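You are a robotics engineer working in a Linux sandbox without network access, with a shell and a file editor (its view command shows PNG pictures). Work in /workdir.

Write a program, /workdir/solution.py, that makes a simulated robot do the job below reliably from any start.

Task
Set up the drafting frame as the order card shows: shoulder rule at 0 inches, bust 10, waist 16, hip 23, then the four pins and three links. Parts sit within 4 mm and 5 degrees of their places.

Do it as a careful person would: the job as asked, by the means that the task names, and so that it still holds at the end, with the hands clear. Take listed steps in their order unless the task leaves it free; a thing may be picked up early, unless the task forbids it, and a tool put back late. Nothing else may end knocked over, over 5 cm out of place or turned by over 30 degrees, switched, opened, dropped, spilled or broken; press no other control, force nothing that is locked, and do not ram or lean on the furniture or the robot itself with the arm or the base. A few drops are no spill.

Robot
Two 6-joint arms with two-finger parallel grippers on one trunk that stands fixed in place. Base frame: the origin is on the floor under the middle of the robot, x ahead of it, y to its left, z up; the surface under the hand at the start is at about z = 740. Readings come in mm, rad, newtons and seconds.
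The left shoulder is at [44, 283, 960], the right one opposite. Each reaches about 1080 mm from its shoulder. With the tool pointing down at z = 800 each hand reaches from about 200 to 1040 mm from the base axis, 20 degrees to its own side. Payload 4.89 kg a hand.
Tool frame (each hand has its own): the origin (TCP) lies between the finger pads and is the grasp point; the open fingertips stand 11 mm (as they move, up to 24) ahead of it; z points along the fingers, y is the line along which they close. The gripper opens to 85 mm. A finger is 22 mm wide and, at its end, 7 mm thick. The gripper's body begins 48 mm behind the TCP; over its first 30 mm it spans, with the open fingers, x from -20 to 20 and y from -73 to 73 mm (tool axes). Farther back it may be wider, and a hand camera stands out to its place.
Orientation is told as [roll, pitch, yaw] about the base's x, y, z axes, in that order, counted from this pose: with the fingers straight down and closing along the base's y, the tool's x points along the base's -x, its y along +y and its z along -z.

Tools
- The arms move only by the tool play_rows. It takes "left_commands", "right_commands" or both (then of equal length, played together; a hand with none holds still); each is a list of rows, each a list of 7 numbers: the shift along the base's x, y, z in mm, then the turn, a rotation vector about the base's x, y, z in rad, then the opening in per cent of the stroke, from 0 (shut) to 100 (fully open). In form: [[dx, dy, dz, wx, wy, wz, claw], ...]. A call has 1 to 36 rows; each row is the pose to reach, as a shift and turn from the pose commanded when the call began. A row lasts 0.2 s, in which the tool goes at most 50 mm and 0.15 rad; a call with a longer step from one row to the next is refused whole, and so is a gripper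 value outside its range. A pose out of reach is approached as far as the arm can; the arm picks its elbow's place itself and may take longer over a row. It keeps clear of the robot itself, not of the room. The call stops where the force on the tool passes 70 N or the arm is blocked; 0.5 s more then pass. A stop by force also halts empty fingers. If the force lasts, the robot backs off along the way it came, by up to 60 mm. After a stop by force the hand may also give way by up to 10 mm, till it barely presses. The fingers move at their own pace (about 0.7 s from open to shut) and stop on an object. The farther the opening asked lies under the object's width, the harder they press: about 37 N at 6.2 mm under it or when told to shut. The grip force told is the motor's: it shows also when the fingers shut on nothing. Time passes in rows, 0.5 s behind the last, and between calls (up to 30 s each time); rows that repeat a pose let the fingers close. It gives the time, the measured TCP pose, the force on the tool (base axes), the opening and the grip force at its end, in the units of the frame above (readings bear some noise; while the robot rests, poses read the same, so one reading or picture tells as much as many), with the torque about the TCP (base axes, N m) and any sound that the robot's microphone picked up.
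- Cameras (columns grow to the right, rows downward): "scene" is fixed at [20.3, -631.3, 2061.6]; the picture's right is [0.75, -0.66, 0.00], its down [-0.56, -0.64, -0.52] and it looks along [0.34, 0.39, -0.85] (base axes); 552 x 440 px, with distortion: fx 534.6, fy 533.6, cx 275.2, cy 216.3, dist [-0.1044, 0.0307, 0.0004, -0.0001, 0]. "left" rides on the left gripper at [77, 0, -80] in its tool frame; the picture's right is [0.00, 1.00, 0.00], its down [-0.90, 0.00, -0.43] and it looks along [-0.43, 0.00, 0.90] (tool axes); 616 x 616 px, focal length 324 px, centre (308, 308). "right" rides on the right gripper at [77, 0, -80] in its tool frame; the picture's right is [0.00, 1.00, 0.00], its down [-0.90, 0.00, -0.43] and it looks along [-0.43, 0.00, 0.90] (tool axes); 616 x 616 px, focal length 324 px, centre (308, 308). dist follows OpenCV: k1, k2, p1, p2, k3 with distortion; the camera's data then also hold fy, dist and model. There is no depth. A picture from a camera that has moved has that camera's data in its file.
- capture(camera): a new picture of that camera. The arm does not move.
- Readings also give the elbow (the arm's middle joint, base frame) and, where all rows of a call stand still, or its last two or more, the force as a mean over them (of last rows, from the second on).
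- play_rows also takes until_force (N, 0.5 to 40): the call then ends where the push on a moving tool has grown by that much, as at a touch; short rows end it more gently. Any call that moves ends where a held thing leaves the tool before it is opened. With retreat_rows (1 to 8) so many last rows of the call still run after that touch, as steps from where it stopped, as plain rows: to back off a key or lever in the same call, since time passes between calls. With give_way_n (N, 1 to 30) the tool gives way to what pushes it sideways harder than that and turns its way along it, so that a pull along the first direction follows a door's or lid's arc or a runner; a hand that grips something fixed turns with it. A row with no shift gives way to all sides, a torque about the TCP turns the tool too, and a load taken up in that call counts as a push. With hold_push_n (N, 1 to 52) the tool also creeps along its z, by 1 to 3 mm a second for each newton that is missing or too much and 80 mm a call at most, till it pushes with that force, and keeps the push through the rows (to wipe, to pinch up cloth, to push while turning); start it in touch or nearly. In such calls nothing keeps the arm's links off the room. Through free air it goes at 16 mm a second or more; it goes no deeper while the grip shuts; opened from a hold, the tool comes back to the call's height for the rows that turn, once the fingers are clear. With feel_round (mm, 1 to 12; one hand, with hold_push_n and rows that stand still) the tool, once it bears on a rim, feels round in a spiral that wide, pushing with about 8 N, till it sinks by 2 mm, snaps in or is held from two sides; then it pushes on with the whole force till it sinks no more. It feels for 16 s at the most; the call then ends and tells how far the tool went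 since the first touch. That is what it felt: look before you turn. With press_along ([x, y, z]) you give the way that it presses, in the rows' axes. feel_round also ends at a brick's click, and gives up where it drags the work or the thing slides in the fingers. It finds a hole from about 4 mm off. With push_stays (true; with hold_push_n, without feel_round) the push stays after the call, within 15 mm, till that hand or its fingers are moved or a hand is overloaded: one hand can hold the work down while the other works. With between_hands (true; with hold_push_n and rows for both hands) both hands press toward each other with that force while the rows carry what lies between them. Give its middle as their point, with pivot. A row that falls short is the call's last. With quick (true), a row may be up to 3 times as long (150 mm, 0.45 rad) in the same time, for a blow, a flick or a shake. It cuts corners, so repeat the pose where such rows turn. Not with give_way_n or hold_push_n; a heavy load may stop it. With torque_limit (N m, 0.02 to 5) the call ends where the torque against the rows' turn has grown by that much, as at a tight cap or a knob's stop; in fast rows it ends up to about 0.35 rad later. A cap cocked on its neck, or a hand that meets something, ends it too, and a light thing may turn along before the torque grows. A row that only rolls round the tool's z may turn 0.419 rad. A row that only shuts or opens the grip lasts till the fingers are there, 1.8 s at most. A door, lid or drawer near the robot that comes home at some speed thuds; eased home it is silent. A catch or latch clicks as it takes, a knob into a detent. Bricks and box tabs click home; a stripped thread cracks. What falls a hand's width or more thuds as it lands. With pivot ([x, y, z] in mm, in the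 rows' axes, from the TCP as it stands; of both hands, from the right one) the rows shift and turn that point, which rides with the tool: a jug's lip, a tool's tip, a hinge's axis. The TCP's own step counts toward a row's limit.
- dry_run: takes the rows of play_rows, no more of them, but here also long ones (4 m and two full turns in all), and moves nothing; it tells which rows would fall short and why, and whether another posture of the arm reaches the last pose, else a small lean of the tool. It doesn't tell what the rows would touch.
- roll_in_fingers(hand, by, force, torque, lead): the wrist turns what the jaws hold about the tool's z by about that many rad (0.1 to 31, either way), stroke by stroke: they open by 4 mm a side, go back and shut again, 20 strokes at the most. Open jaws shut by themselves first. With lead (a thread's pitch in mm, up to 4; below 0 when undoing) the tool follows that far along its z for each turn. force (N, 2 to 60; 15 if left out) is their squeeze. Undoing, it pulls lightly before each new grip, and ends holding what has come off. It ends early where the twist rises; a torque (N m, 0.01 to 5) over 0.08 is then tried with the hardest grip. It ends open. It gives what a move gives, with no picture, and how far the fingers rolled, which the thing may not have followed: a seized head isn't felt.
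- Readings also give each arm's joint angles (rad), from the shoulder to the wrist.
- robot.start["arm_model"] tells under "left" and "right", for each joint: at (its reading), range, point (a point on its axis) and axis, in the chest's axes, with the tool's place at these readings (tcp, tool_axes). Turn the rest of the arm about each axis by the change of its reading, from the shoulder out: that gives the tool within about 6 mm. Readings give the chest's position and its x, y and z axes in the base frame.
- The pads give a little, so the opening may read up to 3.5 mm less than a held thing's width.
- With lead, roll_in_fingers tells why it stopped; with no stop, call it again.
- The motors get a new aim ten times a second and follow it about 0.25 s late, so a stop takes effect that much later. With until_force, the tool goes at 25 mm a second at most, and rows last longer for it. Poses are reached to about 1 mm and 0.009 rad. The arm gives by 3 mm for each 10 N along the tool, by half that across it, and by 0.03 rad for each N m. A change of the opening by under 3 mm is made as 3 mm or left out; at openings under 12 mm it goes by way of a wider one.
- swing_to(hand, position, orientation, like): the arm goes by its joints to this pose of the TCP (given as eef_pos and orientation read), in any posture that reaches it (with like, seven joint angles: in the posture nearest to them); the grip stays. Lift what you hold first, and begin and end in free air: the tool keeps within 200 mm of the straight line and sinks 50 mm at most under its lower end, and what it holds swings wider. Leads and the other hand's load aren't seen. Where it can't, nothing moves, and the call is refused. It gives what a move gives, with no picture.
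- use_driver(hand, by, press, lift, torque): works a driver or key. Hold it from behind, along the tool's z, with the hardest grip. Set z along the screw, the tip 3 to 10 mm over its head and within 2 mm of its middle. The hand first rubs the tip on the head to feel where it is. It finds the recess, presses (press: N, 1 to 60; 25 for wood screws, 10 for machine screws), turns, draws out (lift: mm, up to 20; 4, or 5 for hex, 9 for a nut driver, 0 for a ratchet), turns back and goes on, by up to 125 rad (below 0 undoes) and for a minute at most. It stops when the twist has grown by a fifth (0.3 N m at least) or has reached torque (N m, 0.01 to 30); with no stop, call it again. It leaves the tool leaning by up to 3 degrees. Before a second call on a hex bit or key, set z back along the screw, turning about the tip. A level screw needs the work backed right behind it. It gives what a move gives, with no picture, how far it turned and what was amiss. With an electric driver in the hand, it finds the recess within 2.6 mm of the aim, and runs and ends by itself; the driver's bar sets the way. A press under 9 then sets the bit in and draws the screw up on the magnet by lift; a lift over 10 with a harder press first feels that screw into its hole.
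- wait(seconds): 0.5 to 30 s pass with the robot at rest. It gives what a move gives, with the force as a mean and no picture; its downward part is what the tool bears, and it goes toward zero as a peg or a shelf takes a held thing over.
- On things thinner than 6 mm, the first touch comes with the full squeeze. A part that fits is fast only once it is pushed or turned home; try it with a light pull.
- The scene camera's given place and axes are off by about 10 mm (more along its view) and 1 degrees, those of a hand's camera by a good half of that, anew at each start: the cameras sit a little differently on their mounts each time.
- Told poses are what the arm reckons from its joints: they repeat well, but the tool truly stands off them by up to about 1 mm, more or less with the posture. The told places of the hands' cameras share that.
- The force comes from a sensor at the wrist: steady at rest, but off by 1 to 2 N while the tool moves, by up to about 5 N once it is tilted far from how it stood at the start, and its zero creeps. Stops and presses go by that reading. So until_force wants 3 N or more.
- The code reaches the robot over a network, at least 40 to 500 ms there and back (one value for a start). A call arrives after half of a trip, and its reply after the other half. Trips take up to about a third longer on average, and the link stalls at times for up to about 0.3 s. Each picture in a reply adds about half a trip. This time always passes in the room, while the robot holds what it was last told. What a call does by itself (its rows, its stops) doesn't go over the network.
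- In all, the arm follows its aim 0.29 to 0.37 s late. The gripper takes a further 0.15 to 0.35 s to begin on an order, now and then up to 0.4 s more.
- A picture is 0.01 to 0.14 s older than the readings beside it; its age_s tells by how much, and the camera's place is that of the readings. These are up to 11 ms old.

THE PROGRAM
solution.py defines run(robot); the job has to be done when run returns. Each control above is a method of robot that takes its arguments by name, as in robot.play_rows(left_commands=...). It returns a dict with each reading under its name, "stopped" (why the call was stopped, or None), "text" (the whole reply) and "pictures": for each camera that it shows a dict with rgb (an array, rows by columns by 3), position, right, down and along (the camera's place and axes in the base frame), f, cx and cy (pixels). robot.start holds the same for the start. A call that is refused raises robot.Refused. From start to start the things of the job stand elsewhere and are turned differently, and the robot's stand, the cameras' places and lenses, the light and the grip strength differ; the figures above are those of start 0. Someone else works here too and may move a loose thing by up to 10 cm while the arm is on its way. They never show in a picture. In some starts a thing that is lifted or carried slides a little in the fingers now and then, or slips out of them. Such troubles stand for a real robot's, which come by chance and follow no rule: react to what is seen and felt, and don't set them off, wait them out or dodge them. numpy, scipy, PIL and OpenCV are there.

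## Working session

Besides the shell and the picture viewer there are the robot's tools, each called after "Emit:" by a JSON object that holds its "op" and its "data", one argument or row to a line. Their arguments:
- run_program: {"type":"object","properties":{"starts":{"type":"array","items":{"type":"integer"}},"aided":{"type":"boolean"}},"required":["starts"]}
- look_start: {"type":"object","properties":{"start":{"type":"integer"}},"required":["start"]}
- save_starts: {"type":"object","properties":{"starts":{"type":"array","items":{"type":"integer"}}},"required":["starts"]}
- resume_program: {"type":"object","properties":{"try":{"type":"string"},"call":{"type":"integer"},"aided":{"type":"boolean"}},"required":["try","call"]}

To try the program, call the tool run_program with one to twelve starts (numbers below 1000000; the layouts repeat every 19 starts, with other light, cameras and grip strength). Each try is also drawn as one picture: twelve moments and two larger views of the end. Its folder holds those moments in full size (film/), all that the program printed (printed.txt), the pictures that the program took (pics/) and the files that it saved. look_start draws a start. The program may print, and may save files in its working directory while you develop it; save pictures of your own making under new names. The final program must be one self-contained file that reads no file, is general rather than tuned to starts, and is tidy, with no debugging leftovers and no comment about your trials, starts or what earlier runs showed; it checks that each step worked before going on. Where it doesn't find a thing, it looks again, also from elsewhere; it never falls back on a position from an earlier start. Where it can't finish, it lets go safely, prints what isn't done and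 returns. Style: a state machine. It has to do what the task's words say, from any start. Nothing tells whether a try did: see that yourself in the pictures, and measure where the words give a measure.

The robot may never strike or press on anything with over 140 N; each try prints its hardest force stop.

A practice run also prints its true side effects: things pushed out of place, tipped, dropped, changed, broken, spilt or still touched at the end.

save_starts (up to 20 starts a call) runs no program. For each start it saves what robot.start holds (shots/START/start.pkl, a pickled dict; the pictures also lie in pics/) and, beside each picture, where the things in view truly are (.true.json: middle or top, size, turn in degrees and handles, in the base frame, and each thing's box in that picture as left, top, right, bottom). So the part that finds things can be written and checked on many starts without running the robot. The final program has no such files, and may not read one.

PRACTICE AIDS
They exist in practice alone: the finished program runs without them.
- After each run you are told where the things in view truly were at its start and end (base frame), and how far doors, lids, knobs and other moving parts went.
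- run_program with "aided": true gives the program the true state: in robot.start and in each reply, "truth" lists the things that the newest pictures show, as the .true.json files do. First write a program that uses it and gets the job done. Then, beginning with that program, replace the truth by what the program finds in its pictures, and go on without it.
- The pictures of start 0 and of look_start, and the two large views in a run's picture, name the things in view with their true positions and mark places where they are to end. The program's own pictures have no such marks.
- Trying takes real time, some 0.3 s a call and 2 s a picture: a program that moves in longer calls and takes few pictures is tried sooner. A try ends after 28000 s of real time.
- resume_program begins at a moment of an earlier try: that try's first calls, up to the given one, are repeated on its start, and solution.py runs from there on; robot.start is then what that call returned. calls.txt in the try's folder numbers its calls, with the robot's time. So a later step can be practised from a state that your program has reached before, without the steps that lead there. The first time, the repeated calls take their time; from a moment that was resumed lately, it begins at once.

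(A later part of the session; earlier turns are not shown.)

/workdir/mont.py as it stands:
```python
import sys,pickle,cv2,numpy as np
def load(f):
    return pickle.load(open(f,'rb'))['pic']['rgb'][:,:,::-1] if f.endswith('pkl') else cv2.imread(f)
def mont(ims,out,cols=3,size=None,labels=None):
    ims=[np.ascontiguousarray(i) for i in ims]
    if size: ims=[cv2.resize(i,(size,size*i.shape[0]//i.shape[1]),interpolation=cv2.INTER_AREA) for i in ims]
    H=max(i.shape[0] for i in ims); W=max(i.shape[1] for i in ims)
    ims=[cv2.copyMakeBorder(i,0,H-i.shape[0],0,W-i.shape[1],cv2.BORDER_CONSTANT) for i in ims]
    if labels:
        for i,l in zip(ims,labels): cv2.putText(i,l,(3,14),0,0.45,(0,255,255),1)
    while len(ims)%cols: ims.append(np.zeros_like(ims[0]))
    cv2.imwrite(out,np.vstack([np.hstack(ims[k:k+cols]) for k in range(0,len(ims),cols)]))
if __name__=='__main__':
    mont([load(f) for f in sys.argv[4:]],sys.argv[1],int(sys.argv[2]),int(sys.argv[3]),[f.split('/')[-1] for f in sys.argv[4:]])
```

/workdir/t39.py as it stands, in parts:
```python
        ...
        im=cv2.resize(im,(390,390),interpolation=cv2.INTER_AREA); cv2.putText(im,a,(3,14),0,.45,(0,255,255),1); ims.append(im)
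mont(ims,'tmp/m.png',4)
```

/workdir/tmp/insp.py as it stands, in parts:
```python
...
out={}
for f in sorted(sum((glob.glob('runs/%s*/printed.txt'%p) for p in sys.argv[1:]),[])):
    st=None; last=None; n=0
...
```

Emit:
{"op": "run_program", "data": {
  "starts": [200,201,202,203,204,205,206,207,208,209,210,211]
}}

```text
start 200: the program ran to its end; ended at 557 s after 327 calls; force stops 0; side effects: none; picture: runs/026_start200/film.png
truly, at the start (base frame, mm): drafting board middle [670.0, 17.0, 754.0], turned -90.0 degrees; white shoulder rule middle [668.0, 452.0, 757.0], turned -90.0 degrees; width pin middle [463.0, -495.0, 748.0], turned 84.0 degrees; yellow bust rule middle [668.0, 576.0, 757.0], turned -90.0 degrees; width pin middle [621.0, -595.0, 748.0], turned -179.0 degrees; green waist rule middle [668.0, 390.0, 757.0], turned -90.0 degrees; width pin middle [680.0, -515.0, 768.0], turned 87.0 degrees; blue hip rule middle [668.0, 514.0, 757.0], turned -90.0 degrees; width pin middle [740.0, -517.0, 768.0], turned 87.0 degrees; long link middle [687.0, -369.0, 760.0], turned -3.0 degrees; short link middle [684.0, -419.0, 760.0], turned -3.0 degrees; medium link middle [682.0, -469.0, 760.0], turned -3.0 degrees; link board middle [683.0, -447.0, 748.0], turned -93.0 degrees
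truly, at the end (base frame, mm): drafting board middle [670.0, 17.0, 754.0], turned -90.0 degrees; white shoulder rule middle [678.0, 310.0, 759.0], turned -90.0 degrees; yellow bust rule middle [678.0, 55.0, 759.0], turned -90.0 degrees; green waist rule middle [677.0, -97.0, 759.0], turned -90.0 degrees; width pin middle [752.0, 310.0, 776.0], turned 149.0 degrees; blue hip rule middle [677.0, -275.0, 759.0], turned -90.0 degrees; width pin middle [803.0, 54.0, 776.0], turned 149.0 degrees; long link middle [778.0, 182.0, 778.0], turned 101.0 degrees; short link middle [778.0, -21.0, 787.0], turned 72.0 degrees; medium link middle [790.0, -186.0, 778.0], turned -67.0 degrees; rule board middle [668.0, 483.0, 746.0], turned -90.0 degrees; link board middle [683.0, -447.0, 748.0], turned -93.0 degrees
The drafting frame is set up.

start 201: the program ran to its end; ended at 707 s after 362 calls; force stops 0; side effects: none; picture: runs/026_start201/film.png
truly, at the start (base frame, mm): drafting board middle [810.0, -104.0, 754.0], turned -89.0 degrees; white shoulder rule middle [834.0, 349.0, 757.0], turned -90.0 degrees; width pin middle [680.0, -621.0, 768.0], turned 90.0 degrees; yellow bust rule middle [833.0, 473.0, 757.0], turned -90.0 degrees; width pin middle [721.0, -702.0, 748.0], turned 3.0 degrees; green waist rule middle [834.0, 287.0, 757.0], turned -90.0 degrees; width pin middle [768.0, -660.0, 761.0], turned -98.0 degrees; blue hip rule middle [833.0, 411.0, 757.0], turned -90.0 degrees; long link middle [800.0, -475.0, 760.0], turned 0.0 degrees; short link middle [800.0, -525.0, 760.0], turned 0.0 degrees; medium link middle [800.0, -575.0, 760.0], turned 0.0 degrees
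truly, at the end (base frame, mm): drafting board middle [810.0, -104.0, 754.0], turned -89.0 degrees; white shoulder rule middle [814.0, 187.0, 759.0], turned -89.0 degrees; width pin middle [943.0, -65.0, 776.0], turned 135.0 degrees; yellow bust rule middle [817.0, -66.0, 759.0], turned -89.0 degrees; green waist rule middle [820.0, -218.0, 759.0], turned -89.0 degrees; blue hip rule middle [822.0, -395.0, 759.0], turned -89.0 degrees; width pin middle [889.0, 188.0, 776.0], turned 166.0 degrees; long link middle [916.0, 62.0, 778.0], turned 102.0 degrees; short link middle [919.0, -141.0, 787.0], turned -107.0 degrees; medium link middle [934.0, -304.0, 778.0], turned -66.0 degrees
The drafting frame is set up.

start 202: the program ran to its end; ended at 840 s after 498 calls; force stops 0; side effects: none; picture: runs/026_start202/film.png
truly, at the start (base frame, mm): drafting board middle [717.0, 49.0, 754.0], turned -90.0 degrees; white shoulder rule middle [706.0, 489.0, 757.0], turned -89.0 degrees; width pin middle [582.0, -544.0, 748.0], turned -3.0 degrees; yellow bust rule middle [690.0, 609.0, 757.0], turned 96.0 degrees; width pin middle [660.0, -478.0, 768.0], turned 89.0 degrees; green waist rule middle [707.0, 427.0, 757.0], turned -89.0 degrees; width pin middle [708.0, -547.0, 748.0], turned -2.0 degrees; blue hip rule middle [705.0, 551.0, 757.0], turned -89.0 degrees; width pin middle [780.0, -481.0, 768.0], turned 89.0 degrees; long link middle [723.0, -333.0, 760.0], turned -1.0 degrees; short link middle [722.0, -383.0, 760.0], turned -1.0 degrees; medium link middle [721.0, -433.0, 760.0], turned -1.0 degrees; link board middle [721.0, -411.0, 748.0], turned -91.0 degrees; rule board middle [706.0, 520.0, 746.0], turned -89.0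 degrees
truly, at the end (base frame, mm): drafting board middle [717.0, 49.0, 754.0], turned -90.0 degrees; white shoulder rule middle [726.0, 340.0, 759.0], turned -90.0 degrees; yellow bust rule middle [725.0, 87.0, 759.0], turned -90.0 degrees; width pin middle [851.0, 87.0, 776.0], turned 134.0 degrees; green waist rule middle [725.0, -66.0, 759.0], turned -91.0 degrees; width pin middle [875.0, -242.0, 776.0], turned 95.0 degrees; blue hip rule middle [724.0, -243.0, 759.0], turned -90.0 degrees; width pin middle [801.0, 340.0, 776.0], turned 150.0 degrees; long link middle [826.0, 214.0, 778.0], turned 101.0 degrees; short link middle [825.0, 10.0, 787.0], turned 72.0 degrees; medium link middle [838.0, -155.0, 778.0], turned -66.0 degrees; rule board middle [706.0, 520.0, 746.0], turned -89.0 degrees
waist rule: stopped in row 25 (left hand): the held thing left the tool; the commanded pose is now the measured one
hip rule: stopped in row 5 (left hand): the held thing left the tool; the commanded pose is now the measured one
hip rule: stopped in row 10 (left hand): the held thing left the tool; the commanded pose is now the measured one
waist pin: the part is not between the fingers
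hip pin: stopped in row 5 (right hand): the held thing left the tool; the commanded pose is now the measured one
The drafting frame is set up.

start 203: the program ran to its end; ended at 499 s after 310 calls; force stops 0; side effects: none; picture: runs/026_start203/film.png
truly, at the start (base frame, mm): drafting board middle [755.0, -93.0, 754.0], turned -91.0 degrees; white shoulder rule middle [768.0, 352.0, 757.0], turned -90.0 degrees; width pin middle [646.0, -632.0, 768.0], turned 94.0 degrees; yellow bust rule middle [737.0, 505.0, 755.0], turned -83.0 degrees; width pin middle [706.0, -627.0, 768.0], turned 94.0 degrees; green waist rule middle [768.0, 290.0, 757.0], turned -90.0 degrees; width pin middle [758.0, -708.0, 748.0], turned -171.0 degrees; blue hip rule middle [768.0, 414.0, 757.0], turned -90.0 degrees; width pin middle [825.0, -619.0, 768.0], turned 94.0 degrees; long link middle [788.0, -482.0, 760.0], turned -174.0 degrees; short link middle [759.0, -527.0, 760.0], turned 4.0 degrees; medium link middle [762.0, -577.0, 760.0], turned 4.0 degrees; link board middle [761.0, -555.0, 748.0], turned -86.0 degrees
truly, at the end (base frame, mm): drafting board middle [755.0, -93.0, 754.0], turned -91.0 degrees; white shoulder rule middle [769.0, 198.0, 759.0], turned -91.0 degrees; yellow bust rule middle [763.0, -56.0, 759.0], turned -91.0 degrees; width pin middle [888.0, -59.0, 776.0], turned 133.0 degrees; green waist rule middle [760.0, -208.0, 759.0], turned -91.0 degrees; width pin middle [907.0, -388.0, 776.0], turned -49.0 degrees; blue hip rule middle [756.0, -385.0, 759.0], turned -91.0 degrees; width pin middle [843.0, 197.0, 776.0], turned 163.0 degrees; long link middle [866.0, 69.0, 778.0], turned -80.0 degrees; short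 link middle [862.0, -134.0, 787.0], turned 70.0 degrees; medium link middle [871.0, -298.0, 778.0], turned -68.0 degrees
The drafting frame is set up.

start 204: the program ran to its end; ended at 590 s after 361 calls; force stops 0; side effects: none; picture: runs/026_start204/film.png
truly, at the start (base frame, mm): drafting board middle [678.0, 63.0, 754.0], turned -90.0 degrees; white shoulder rule middle [668.0, 502.0, 757.0], turned -90.0 degrees; width pin middle [501.0, -533.0, 748.0], turned -4.0 degrees; yellow bust rule middle [668.0, 626.0, 757.0], turned -90.0 degrees; width pin middle [553.0, -535.0, 748.0], turned 5.0 degrees; green waist rule middle [668.0, 440.0, 757.0], turned -90.0 degrees; width pin middle [640.0, -463.0, 768.0], turned 89.0 degrees; blue hip rule middle [668.0, 564.0, 757.0], turned -90.0 degrees; width pin middle [785.0, -511.0, 761.0], turned 21.0 degrees; long link middle [642.0, -317.0, 760.0], turned -1.0 degrees; short link middle [641.0, -367.0, 760.0], turned -1.0 degrees; medium link middle [641.0, -417.0, 760.0], turned -1.0 degrees; link board middle [641.0, -395.0, 748.0], turned -91.0 degrees; rule board middle [668.0, 533.0, 746.0], turned -90.0 degrees
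truly, at the end (base frame, mm): drafting board middle [678.0, 63.0, 754.0], turned -90.0 degrees; white shoulder rule middle [683.0, 355.0, 759.0], turned -90.0 degrees; width pin middle [761.0, -51.0, 776.0], turned -137.0 degrees; yellow bust rule middle [685.0, 101.0, 759.0], turned -90.0 degrees; green waist rule middle [686.0, -52.0, 759.0], turned -90.0 degrees; width pin middle [811.0, 102.0, 776.0], turned -159.0 degrees; blue hip rule middle [687.0, -229.0, 759.0], turned -90.0 degrees; width pin middle [757.0, 356.0, 776.0], turned 142.0 degrees; long link middle [784.0, 228.0, 778.0], turned -78.0 degrees; short link middle [786.0, 26.0, 787.0], turned 72.0 degrees; medium link middle [799.0, -139.0, 778.0], turned -67.0 degrees; rule board middle [668.0, 533.0, 746.0], turned -90.0 degrees; link board middle [641.0, -395.0, 748.0], turned -91.0 degrees
shoulder pin: stopped in row 6 (right hand): the held thing left the tool; the commanded pose is now the measured one
The drafting frame is set up.

start 205: the program ran to its end; ended at 540 s after 295 calls; force stops 0; side effects: none; picture: runs/026_start205/film.png
truly, at the start (base frame, mm): drafting board middle [717.0, 58.0, 754.0], turned -91.0 degrees; white shoulder rule middle [718.0, 502.0, 757.0], turned -90.0 degrees; width pin middle [531.0, -448.0, 761.0], turned -19.0 degrees; yellow bust rule middle [718.0, 626.0, 757.0], turned -90.0 degrees; width pin middle [584.0, -511.0, 761.0], turned -56.0 degrees; green waist rule middle [718.0, 440.0, 757.0], turned -90.0 degrees; width pin middle [700.0, -471.0, 768.0], turned 90.0 degrees; blue hip rule middle [718.0, 564.0, 757.0], turned -90.0 degrees; width pin middle [760.0, -471.0, 768.0], turned 90.0 degrees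; long link middle [700.0, -325.0, 760.0], turned 0.0 degrees; short link middle [700.0, -375.0, 760.0], turned 0.0 degrees; medium link middle [700.0, -425.0, 760.0], turned 0.0 degrees; link board middle [700.0, -403.0, 748.0], turned -90.0 degrees
truly, at the end (base frame, mm): drafting board middle [717.0, 58.0, 754.0], turned -91.0 degrees; white shoulder rule middle [729.0, 350.0, 759.0], turned -91.0 degrees; yellow bust rule middle [724.0, 96.0, 759.0], turned -91.0 degrees; green waist rule middle [722.0, -56.0, 759.0], turned -91.0 degrees; width pin middle [850.0, 93.0, 776.0], turned 133.0 degrees; blue hip rule middle [720.0, -235.0, 759.0], turned -91.0 degrees; width pin middle [804.0, 349.0, 776.0], turned 149.0 degrees; long link middle [828.0, 221.0, 778.0], turned 100.0 degrees; short link middle [824.0, 18.0, 787.0], turned 70.0 degrees; medium link middle [833.0, -148.0, 778.0], turned -68.0 degrees; rule board middle [718.0, 533.0, 746.0], turned -90.0 degrees
The drafting frame is set up.

start 206: the program ran to its end; ended at 565 s after 324 calls; force stops 0; side effects: none; picture: runs/026_start206/film.png
truly, at the start (base frame, mm): drafting board middle [766.0, 50.0, 754.0], turned -92.0 degrees; white shoulder rule middle [755.0, 493.0, 757.0], turned -91.0 degrees; width pin middle [640.0, -470.0, 768.0], turned 91.0 degrees; yellow bust rule middle [757.0, 617.0, 757.0], turned -91.0 degrees; width pin middle [679.0, -508.0, 761.0], turned -1.0 degrees; green waist rule middle [754.0, 431.0, 757.0], turned -91.0 degrees; width pin middle [760.0, -469.0, 768.0], turned 91.0 degrees; blue hip rule middle [756.0, 555.0, 757.0], turned -91.0 degrees; width pin middle [892.0, -552.0, 748.0], turned 1.0 degrees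; long link middle [759.0, -323.0, 760.0], turned 1.0 degrees; short link middle [759.0, -373.0, 760.0], turned 1.0 degrees; medium link middle [760.0, -423.0, 760.0], turned 1.0 degrees; link board middle [759.0, -401.0, 748.0], turned -89.0 degrees; rule board middle [755.0, 524.0, 746.0], turned -91.0 degrees
truly, at the end (base frame, mm): drafting board middle [766.0, 50.0, 754.0], turned -92.0 degrees; white shoulder rule middle [783.0, 342.0, 759.0], turned -92.0 degrees; width pin middle [901.0, 83.0, 776.0], turned 132.0 degrees; yellow bust rule middle [775.0, 87.0, 759.0], turned -92.0 degrees; green waist rule middle [770.0, -65.0, 759.0], turned -92.0 degrees; width pin middle [858.0, 339.0, 776.0], turned 149.0 degrees; blue hip rule middle [765.0, -242.0, 759.0], turned -92.0 degrees; width pin middle [916.0, -246.0, 776.0], turned -103.0 degrees; long link middle [879.0, 211.0, 778.0], turned 99.0 degrees; short link middle [873.0, 8.0, 787.0], turned -110.0 degrees; medium link middle [881.0, -157.0, 778.0], turned -68.0 degrees
The drafting frame is set up.

start 207: the program ran to its end; ended at 541 s after 306 calls; force stops 0; side effects: none; picture: runs/026_start207/film.png
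truly, at the start (base frame, mm): drafting board middle [761.0, -85.0, 754.0], turned -90.0 degrees; white shoulder rule middle [768.0, 352.0, 757.0], turned -90.0 degrees; width pin middle [690.0, -657.0, 761.0], turned 53.0 degrees; yellow bust rule middle [768.0, 476.0, 757.0], turned -90.0 degrees; width pin middle [690.0, -614.0, 768.0], turned 94.0 degrees; green waist rule middle [768.0, 290.0, 757.0], turned -90.0 degrees; width pin middle [750.0, -610.0, 768.0], turned 94.0 degrees; blue hip rule middle [768.0, 414.0, 757.0], turned -90.0 degrees; width pin middle [779.0, -704.0, 748.0], turned -180.0 degrees; long link middle [740.0, -464.0, 760.0], turned 4.0 degrees; short link middle [743.0, -514.0, 760.0], turned 4.0 degrees; medium link middle [747.0, -564.0, 760.0], turned 4.0 degrees; link board middle [745.0, -542.0, 748.0], turned -86.0 degrees; rule board middle [768.0, 383.0, 746.0], turned -90.0 degrees
truly, at the end (base frame, mm): drafting board middle [761.0, -85.0, 754.0], turned -90.0 degrees; white shoulder rule middle [768.0, 207.0, 759.0], turned -90.0 degrees; yellow bust rule middle [769.0, -46.0, 759.0], turned -90.0 degrees; width pin middle [894.0, -46.0, 776.0], turned 134.0 degrees; green waist rule middle [769.0, -199.0, 759.0], turned -90.0 degrees; width pin middle [843.0, 207.0, 776.0], turned 164.0 degrees; blue hip rule middle [769.0, -378.0, 759.0], turned -90.0 degrees; width pin middle [920.0, -379.0, 776.0], turned 56.0 degrees; long link middle [868.0, 81.0, 778.0], turned 101.0 degrees; short link middle [869.0, -122.0, 787.0], turned 72.0 degrees; medium link middle [883.0, -289.0, 778.0], turned -67.0 degrees
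The drafting frame is set up.

start 208: the program ran to its end; ended at 542 s after 293 calls; force stops 0; side effects: none; picture: runs/026_start208/film.png
truly, at the start (base frame, mm): drafting board middle [718.0, -97.0, 754.0], turned -89.0 degrees; white shoulder rule middle [725.0, 347.0, 757.0], turned -90.0 degrees; width pin middle [532.0, -656.0, 761.0], turned -115.0 degrees; yellow bust rule middle [711.0, 505.0, 755.0], turned -107.0 degrees; width pin middle [624.0, -660.0, 761.0], turned -6.0 degrees; green waist rule middle [725.0, 285.0, 757.0], turned -90.0 degrees; width pin middle [751.0, -716.0, 761.0], turned -47.0 degrees; blue hip rule middle [725.0, 409.0, 757.0], turned -90.0 degrees; width pin middle [823.0, -702.0, 748.0], turned -177.0 degrees; long link middle [706.0, -470.0, 760.0], turned 1.0 degrees; short link middle [707.0, -520.0, 760.0], turned 1.0 degrees; medium link middle [708.0, -570.0, 760.0], turned 1.0 degrees; link board middle [708.0, -548.0, 748.0], turned -89.0 degrees; rule board middle [725.0, 378.0, 746.0], turned -90.0 degrees
truly, at the end (base frame, mm): drafting board middle [718.0, -97.0, 754.0], turned -89.0 degrees; white shoulder rule middle [721.0, 195.0, 759.0], turned -89.0 degrees; yellow bust rule middle [725.0, -59.0, 759.0], turned -89.0 degrees; green waist rule middle [727.0, -210.0, 759.0], turned -89.0 degrees; blue hip rule middle [730.0, -388.0, 759.0], turned -89.0 degrees; long link middle [823.0, 69.0, 778.0], turned 102.0 degrees; short link middle [826.0, -134.0, 787.0], turned 72.0 degrees; medium link middle [841.0, -296.0, 778.0], turned -66.0 degrees; link board middle [708.0, -548.0, 748.0], turned -89.0 degrees
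The drafting frame is set up.

start 209: the program ran to its end; ended at 453 s after 271 calls; force stops 0; side effects: none; picture: runs/026_start209/film.png
truly, at the start (base frame, mm): drafting board middle [609.0, 44.0, 754.0], turned -91.0 degrees; white shoulder rule middle [613.0, 498.0, 757.0], turned -83.0 degrees; width pin middle [435.0, -492.0, 761.0], turned -38.0 degrees; yellow bust rule middle [599.0, 622.0, 757.0], turned -83.0 degrees; width pin middle [520.0, -547.0, 748.0], turned -179.0 degrees; green waist rule middle [620.0, 437.0, 757.0], turned -83.0 degrees; width pin middle [574.0, -510.0, 761.0], turned 103.0 degrees; blue hip rule middle [606.0, 560.0, 757.0], turned -83.0 degrees; width pin middle [660.0, -471.0, 768.0], turned 90.0 degrees; long link middle [600.0, -325.0, 760.0], turned 0.0 degrees; short link middle [600.0, -375.0, 760.0], turned 0.0 degrees; medium link middle [600.0, -425.0, 760.0], turned 0.0 degrees; link board middle [600.0, -403.0, 748.0], turned -90.0 degrees; order card middle [912.0, 65.0, 873.0], turned -90.0 degrees; rule board middle [609.0, 529.0, 746.0], turned -83.0 degrees
truly, at the end (base frame, mm): drafting board middle [609.0, 44.0, 754.0], turned -91.0 degrees; white shoulder rule middle [622.0, 335.0, 759.0], turned -91.0 degrees; yellow bust rule middle [617.0, 81.0, 759.0], turned -91.0 degrees; green waist rule middle [614.0, -71.0, 759.0], turned -91.0 degrees; width pin middle [743.0, 78.0, 776.0], turned -140.0 degrees; blue hip rule middle [610.0, -248.0, 759.0], turned -91.0 degrees; width pin middle [697.0, 334.0, 776.0], turned 148.0 degrees; long link middle [719.0, 206.0, 778.0], turned 100.0 degrees; short link middle [716.0, 3.0, 787.0], turned 70.0 degrees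; medium link middle [725.0, -162.0, 778.0], turned -68.0 degrees; rule board middle [609.0, 529.0, 746.0], turned -83.0 degrees; link board middle [600.0, -403.0, 748.0], turned -90.0 degrees
The drafting frame is set up.

start 210: the program ran to its end; ended at 618 s after 298 calls; force stops 0; side effects: none; picture: runs/026_start210/film.png
truly, at the start (base frame, mm): drafting board middle [671.0, 61.0, 754.0], turned -89.0 degrees; white shoulder rule middle [668.0, 502.0, 757.0], turned -90.0 degrees; width pin middle [528.0, -457.0, 768.0], turned 91.0 degrees; yellow bust rule middle [661.0, 661.0, 755.0], turned 74.0 degrees; width pin middle [624.0, -539.0, 748.0], turned 7.0 degrees; green waist rule middle [668.0, 440.0, 757.0], turned -90.0 degrees; width pin middle [802.0, -574.0, 761.0], turned 76.0 degrees; blue hip rule middle [668.0, 564.0, 757.0], turned -90.0 degrees; width pin middle [708.0, -454.0, 768.0], turned 91.0 degrees; long link middle [646.0, -309.0, 760.0], turned 1.0 degrees; short link middle [659.0, -370.0, 760.0], turned 180.0 degrees; medium link middle [648.0, -409.0, 760.0], turned 1.0 degrees; link board middle [647.0, -387.0, 748.0], turned -89.0 degrees
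truly, at the end (base frame, mm): drafting board middle [671.0, 61.0, 754.0], turned -89.0 degrees; white shoulder rule middle [675.0, 354.0, 759.0], turned -89.0 degrees; width pin middle [749.0, 356.0, 776.0], turned -179.0 degrees; yellow bust rule middle [679.0, 100.0, 759.0], turned -89.0 degrees; green waist rule middle [681.0, -53.0, 759.0], turned -89.0 degrees; blue hip rule middle [683.0, -230.0, 759.0], turned -89.0 degrees; width pin middle [805.0, 102.0, 776.0], turned 135.0 degrees; long link middle [777.0, 229.0, 778.0], turned -78.0 degrees; short link middle [780.0, 25.0, 787.0], turned -108.0 degrees; medium link middle [795.0, -140.0, 778.0], turned -66.0 degrees; rule board middle [668.0, 533.0, 746.0], turned -90.0 degrees; link board middle [647.0, -387.0, 748.0], turned -89.0 degrees
hip rule: the fingers did not close on it
The drafting frame is set up.

start 211: the program ran to its end; ended at 647 s after 432 calls; force stops 0; side effects: dr pin0 on the floor; picture: runs/026_start211/film.png
truly, at the start (base frame, mm): drafting board middle [611.0, 59.0, 754.0], turned -87.0 degrees; white shoulder rule middle [618.0, 502.0, 757.0], turned -90.0 degrees; width pin middle [410.0, -461.0, 748.0], turned -91.0 degrees; yellow bust rule middle [618.0, 626.0, 757.0], turned -90.0 degrees; width pin middle [554.0, -510.0, 761.0], turned -4.0 degrees; green waist rule middle [618.0, 440.0, 757.0], turned -90.0 degrees; width pin middle [624.0, -511.0, 761.0], turned -105.0 degrees; blue hip rule middle [618.0, 564.0, 757.0], turned -90.0 degrees; width pin middle [666.0, -465.0, 768.0], turned 91.0 degrees; long link middle [603.0, -320.0, 760.0], turned 1.0 degrees; short link middle [604.0, -370.0, 760.0], turned 1.0 degrees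; medium link middle [605.0, -420.0, 760.0], turned 1.0 degrees; link board middle [605.0, -398.0, 748.0], turned -89.0 degrees; rule board middle [618.0, 533.0, 746.0], turned -90.0 degrees; order card middle [960.0, 65.0, 873.0], turned -99.0 degrees
truly, at the end (base frame, mm): drafting board middle [611.0, 59.0, 754.0], turned -87.0 degrees; white shoulder rule middle [605.0, 352.0, 759.0], turned -87.0 degrees; width pin middle [101.0, -475.0, 8.0], turned 105.0 degrees; yellow bust rule middle [616.0, 98.0, 759.0], turned -87.0 degrees; green waist rule middle [623.0, -54.0, 759.0], turned -87.0 degrees; blue hip rule middle [632.0, -232.0, 759.0], turned -87.0 degrees; long link middle [603.0, -320.0, 760.0], turned 1.0 degrees; short link middle [604.0, -370.0, 760.0], turned 1.0 degrees; medium link middle [605.0, -420.0, 760.0], turned 1.0 degrees; rule board middle [618.0, 533.0, 746.0], turned -90.0 degrees; link board middle [605.0, -398.0, 748.0], turned -89.0 degrees
hip pin: it does not go in
hip pin: it was not found
hip pin: it was not found
hip pin: it was not found
Not done: hip pin, long link, medium link, short link
```

```bash
cd /workdir; ls runs/026_start211; ls runs/026_start211/pics | grep png | wc -l; ls runs/026_start211/pics | sed -n 1,12p; cat runs/026_start211/printed.txt; sed -n '150,300p' runs/026_start211/calls.txt | cut -c1-150
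```

```text
calls.txt
film
film.png
pics
printed.txt
solution.py
185
000_left.json
000_left.png
000_right.json
000_right.png
000_scene.json
000_scene.png
004_right.json
004_right.png
006_right.json
006_right.png
009_right.json
009_right.png
hip pin: it does not go in
hip pin: it was not found
hip pin: it was not found
hip pin: it was not found
Not done: hip pin, long link, medium link, short link
150 252.2 s capture
151 257.0 s play_rows
152 257.1 s capture
153 258.2 s play_rows
154 261.1 s play_rows
155 262.9 s play_rows
156 264.6 s play_rows
157 264.7 s capture
158 269.8 s play_rows
159 269.8 s capture
160 270.9 s play_rows
161 272.2 s play_rows
162 273.6 s play_rows
163 273.7 s capture
164 276.1 s play_rows
165 276.2 s capture
166 277.3 s play_rows
167 278.8 s play_rows
168 280.5 s play_rows
169 280.6 s capture
170 291.0 s play_rows
171 293.2 s play_rows
172 293.3 s capture
173 294.3 s play_rows
174 297.3 s play_rows
175 299.0 s play_rows
176 300.9 s play_rows
177 300.9 s capture
178 308.0 s play_rows
179 308.1 s capture
180 309.2 s play_rows
181 309.3 s capture
182 312.2 s play_rows
183 312.3 s capture
184 314.2 s play_rows
185 314.2 s capture
186 316.3 s play_rows
187 316.4 s capture
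188 317.9 s play_rows
189 318.0 s capture
190 319.3 s play_rows
191 319.4 s capture
192 321.2 s play_rows
193 321.3 s capture
194 322.4 s play_rows
195 322.4 s capture
196 323.5 s play_rows
197 323.6 s capture
198 324.6 s play_rows
199 326.0 s play_rows
200 326.1 s capture
201 328.2 s play_rows
202 328.3 s capture
203 329.3 s play_rows
204 329.4 s capture
205 330.7 s play_rows
206 332.3 s play_rows
207 332.4 s capture
208 333.4 s play_rows
209 333.5 s capture
210 334.6 s play_rows
211 335.9 s play_rows
212 337.3 s play_rows
213 338.6 s play_rows
214 338.7 s capture
215 340.7 s play_rows
216 340.8 s capture
217 342.1 s play_rows
218 342.2 s capture
219 343.5 s play_rows
220 343.6 s capture
221 344.6 s play_rows
222 344.7 s capture
223 347.0 s play_rows
224 347.1 s capture
225 348.6 s play_rows
226 355.6 s play_rows
227 357.8 s play_rows
228 358.8 s play_rows
229 360.6 s play_rows
230 362.7 s play_rows
231 368.1 s play_rows
232 369.4 s play_rows
233 369.5 s capture
234 371.3 s play_rows
235 371.4 s capture
236 374.6 s play_rows
237 374.7 s capture
238 377.4 s play_rows
239 377.5 s capture
240 380.2 s play_rows
241 380.3 s capture
242 382.1 s play_rows
243 382.2 s capture
244 384.9 s play_rows
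245 385.0 s capture
246 386.8 s play_rows
247 386.9 s capture
248 391.0 s play_rows
249 391.1 s capture
250 392.9 s play_rows
251 393.0 s capture
252 394.9 s play_rows
253 395.0 s capture
254 396.8 s play_rows
255 396.9 s capture
256 399.4 s play_rows
257 399.5 s capture
258 401.3 s play_rows
259 401.4 s capture
260 406.2 s play_rows
261 406.3 s capture
262 409.0 s play_rows
263 409.1 s capture
264 413.6 s play_rows
265 413.7 s capture
266 415.6 s play_rows
267 415.8 s capture
268 417.7 s play_rows
269 417.8 s capture
270 419.8 s play_rows
271 419.9 s capture
272 424.7 s play_rows
273 427.1 s play_rows
274 427.2 s capture
275 429.0 s play_rows
276 429.1 s capture
277 431.8 s play_rows
278 431.9 s capture
279 433.8 s play_rows
280 433.9 s capture
281 437.4 s play_rows
282 437.5 s capture
283 439.5 s play_rows
284 439.6 s capture
285 441.6 s play_rows
286 441.8 s capture
287 443.6 s play_rows
288 443.7 s capture
289 447.2 s play_rows
290 447.5 s capture
291 449.3 s play_rows
292 449.4 s capture
293 451.2 s play_rows
294 451.3 s capture
295 453.3 s play_rows
296 453.5 s capture
297 454.6 s play_rows
298 457.5 s play_rows
299 459.7 s play_rows
300 459.8 s capture
```

View /workdir/runs/026_start211/film.png

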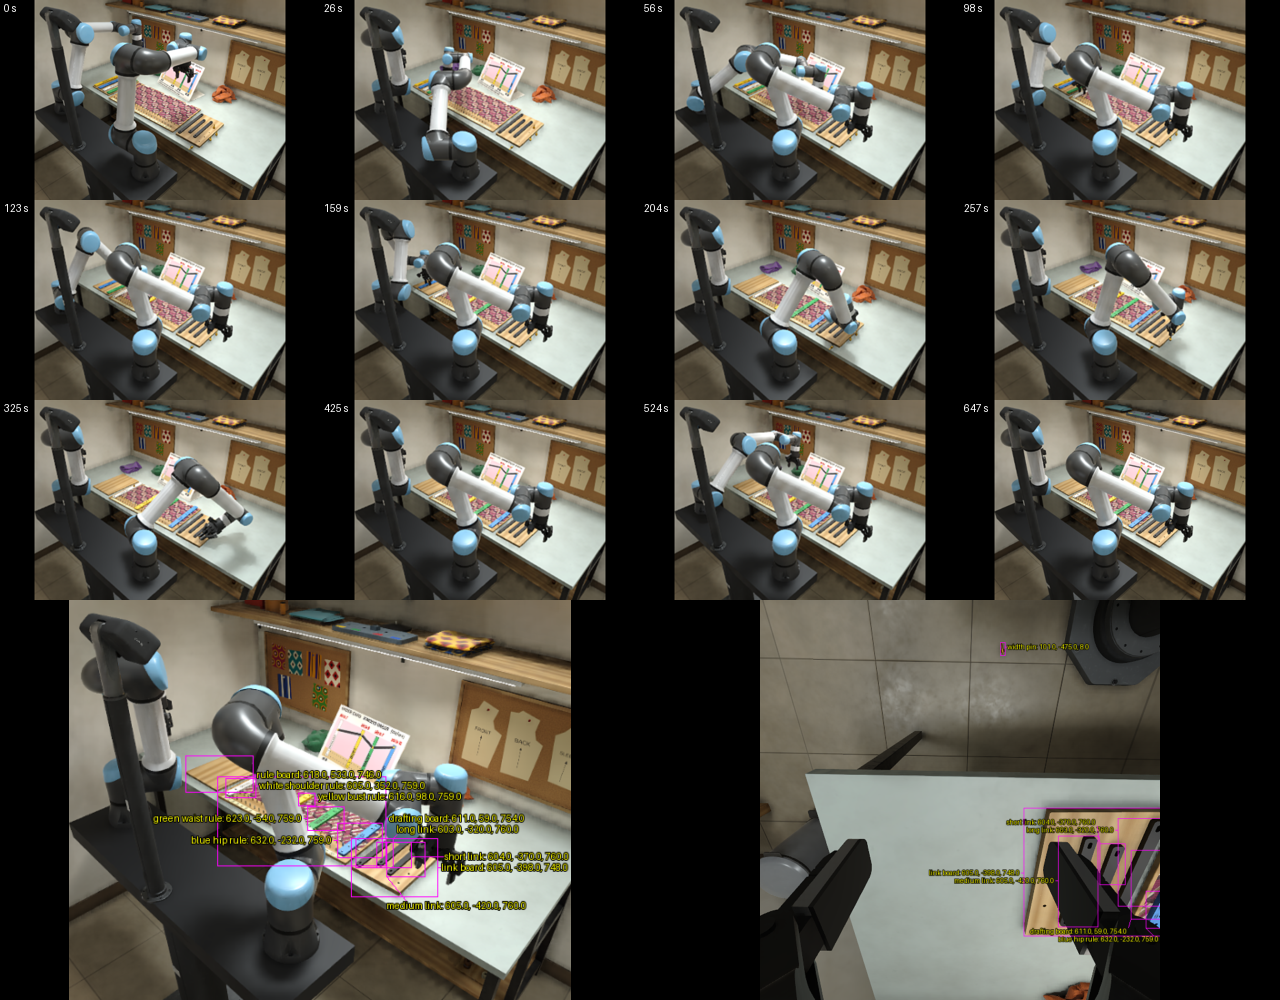

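```bash
cd /workdir && cat > pics.py <<'EOF'
# pics.py RUN cols size x0,y0,x1,y1 n... : crops of the clean run's own pictures
import sys,glob,cv2,numpy as np
from mont import mont
run=sorted(glob.glob('runs/%s*'%sys.argv[1]))[0]; S=int(sys.argv[3]); x0,y0,x1,y1=map(int,sys.argv[4].split(',')); ims=[]
for n in sys.argv[5:]:
    f=glob.glob('%s/pics/%03d_*.png'%(run,int(n)))[0]; im=cv2.resize(cv2.imread(f)[y0:y1,x0:x1],(S,S),interpolation=cv2.INTER_CUBIC)
    cv2.putText(im,f.split('/')[-1],(3,14),0,.5,(0,255,255),1); ims.append(im)
mont(ims,'tmp/m.png',int(sys.argv[2]))
EOF
ls runs/026_start211/pics | grep png | tr '\n' ' ' | cut -c600-1800; python3 pics.py 026_start211 4 400 158,200,458,500 169 172 177 179 181 183 185 189 191 195 200 202 207 214 218 224
```

```text
3_left.png 136_right.png 139_right.png 141_right.png 147_right.png 149_right.png 152_right.png 154_right.png 158_right.png 161_right.png 166_right.png 169_right.png 172_right.png 174_right.png 178_right.png 181_right.png 186_right.png 188_right.png 193_right.png 195_right.png 199_right.png 203_right.png 208_right.png 211_right.png 213_right.png 215_right.png 217_right.png 219_right.png 221_right.png 223_right.png 225_right.png 227_right.png 229_right.png 233_right.png 235_right.png 237_right.png 240_right.png 242_right.png 247_right.png 249_right.png 252_right.png 254_right.png 256_right.png 258_right.png 268_right.png 270_right.png 272_right.png 274_right.png 277_right.png 279_right.png 281_right.png 283_right.png 285_right.png 287_right.png 289_right.png 291_right.png 293_right.png 296_right.png 298_right.png 300_right.png 302_right.png 304_right.png 306_right.png 308_right.png 312_left.png 314_left.png 316_left.png 318_left.png 320_left.png 322_left.png 324_left.png 326_left.png 329_left.png 331_left.png 333_left.png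 335_left.png 339_right.png 341_right.png 343_right.png 345_right.png 347_right.png 350_right.png 352_right.png 354_right.png 356_right.png 358_right.png 360_right.pnTraceback (most recent call last):
  File "/workdir/pics.py", line 6, in <module>
    f=glob.glob('%s/pics/%03d_*.png'%(run,int(n)))[0]; im=cv2.resize(cv2.imread(f)[y0:y1,x0:x1],(S,S),interpolation=cv2.INTER_CUBIC)
      ~~~~~~~~~~~~~~~~~~~~~~~~~~~~~~~~~~~~~~~~~~~~^^^
IndexError: list index out of range
```

View /workdir/tmp/m.png

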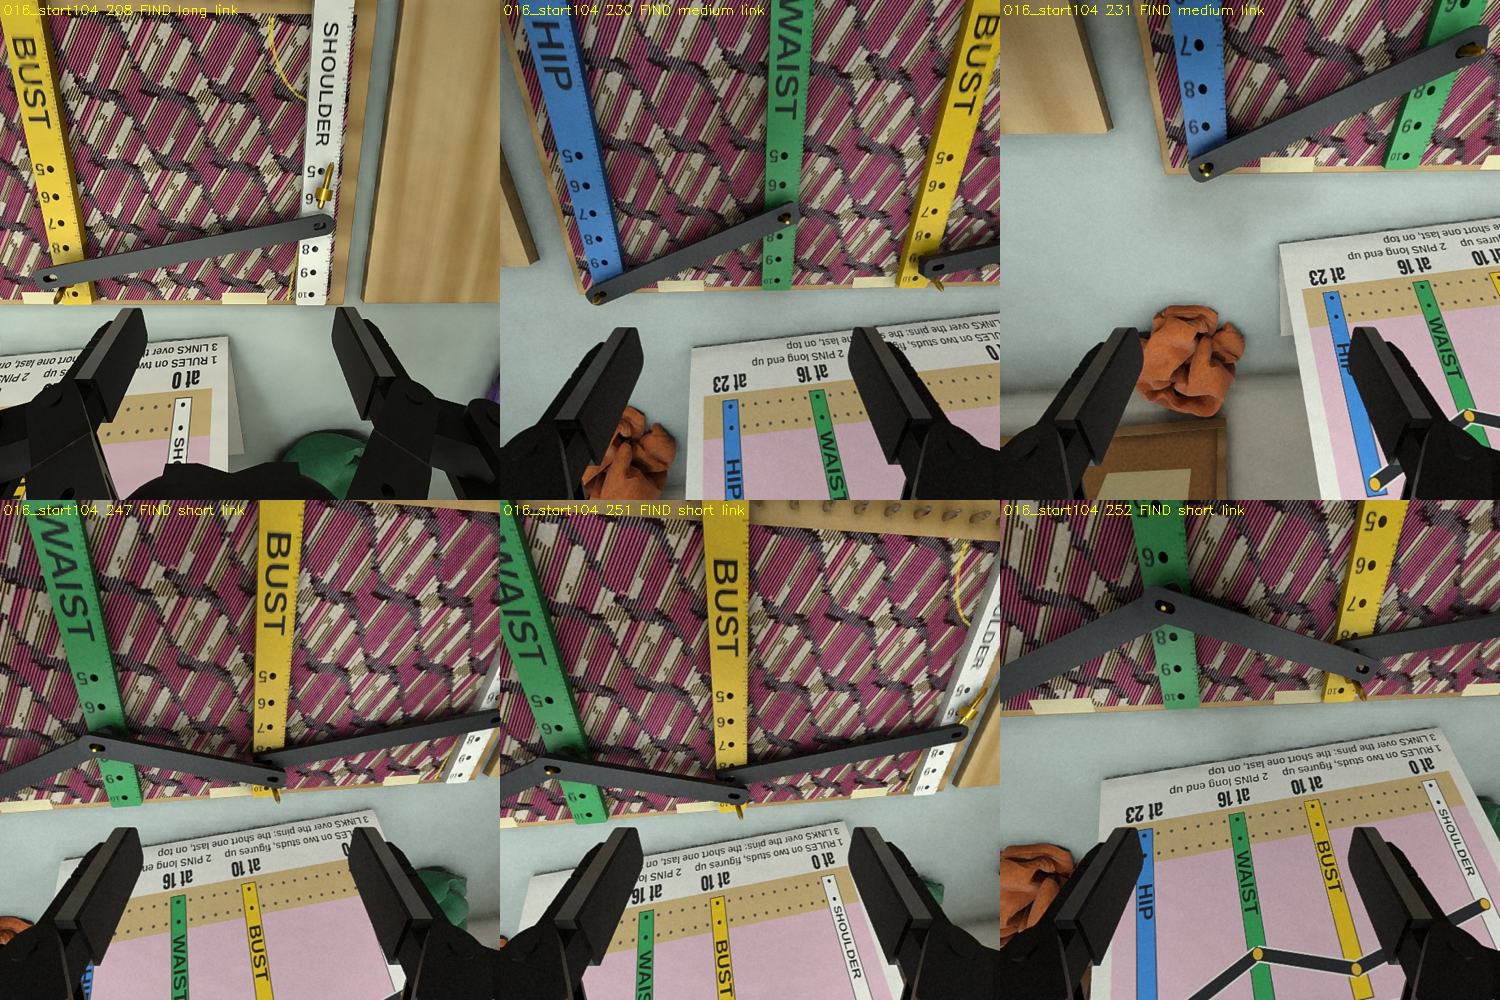

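```bash
cd /workdir; ls; ls runs 2>/dev/null | tail -20; cat pics.py; wc -l src/*.py
```

```text
all_truth.txt
base.py
build.py
core.py
crop.py
dev.py
ln.sh
log.sh
m1.py
m2.py
m3.py
m4.py
m5.py
m6.py
m7.py
m8.py
mis.sh
mkres.py
mont.py
off.py
pics
pics.py
proto.py
runs
shots
show.py
solution.py
src
start0
stress.py
sub.py
t1.py
t10.py
t11.py
t12.py
t13.py
t14.py
t15.py
t16.py
t17.py
t18.py
t19.py
t2.py
t20.py
t21.py
t22.py
t23.py
t24.py
t25.py
t26.py
t3.py
t30.py
t31.py
t32.py
t33.py
t34.py
t35.py
t36.py
t37.py
t38.py
t39.py
t4.py
t40.py
t41.py
t42.py
t43.py
t44.py
t45.py
t46.py
t47.py
t48.py
t5.py
t6.py
t7.py
t8.py
t9.py
tmp
tr.py
021_start132
021_start133
021_start134
021_start135
021_start136
023_start126
024_start126
025_start131
026_start200
026_start201
026_start202
026_start203
026_start204
026_start205
026_start206
026_start207
026_start208
026_start209
026_start210
026_start211
# pics.py RUN cols size x0,y0,x1,y1 n... : crops of the clean run's own pictures
import sys,glob,cv2,numpy as np
from mont import mont
run=sorted(glob.glob('runs/%s*'%sys.argv[1]))[0]; S=int(sys.argv[3]); x0,y0,x1,y1=map(int,sys.argv[4].split(',')); ims=[]
for n in sys.argv[5:]:
    f=glob.glob('%s/pics/%03d_*.png'%(run,int(n)))[0]; im=cv2.resize(cv2.imread(f)[y0:y1,x0:x1],(S,S),interpolation=cv2.INTER_CUBIC)
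    cv2.putText(im,f.split('/')[-1],(3,14),0,.5,(0,255,255),1); ims.append(im)
mont(ims,'tmp/m.png',int(sys.argv[2]))
   217 src/a_geometry.py
   617 src/b_vision.py
   167 src/c_arm.py
   393 src/d_bench.py
   392 src/e_plan.py
   649 src/f_job.py
  2435 total
```

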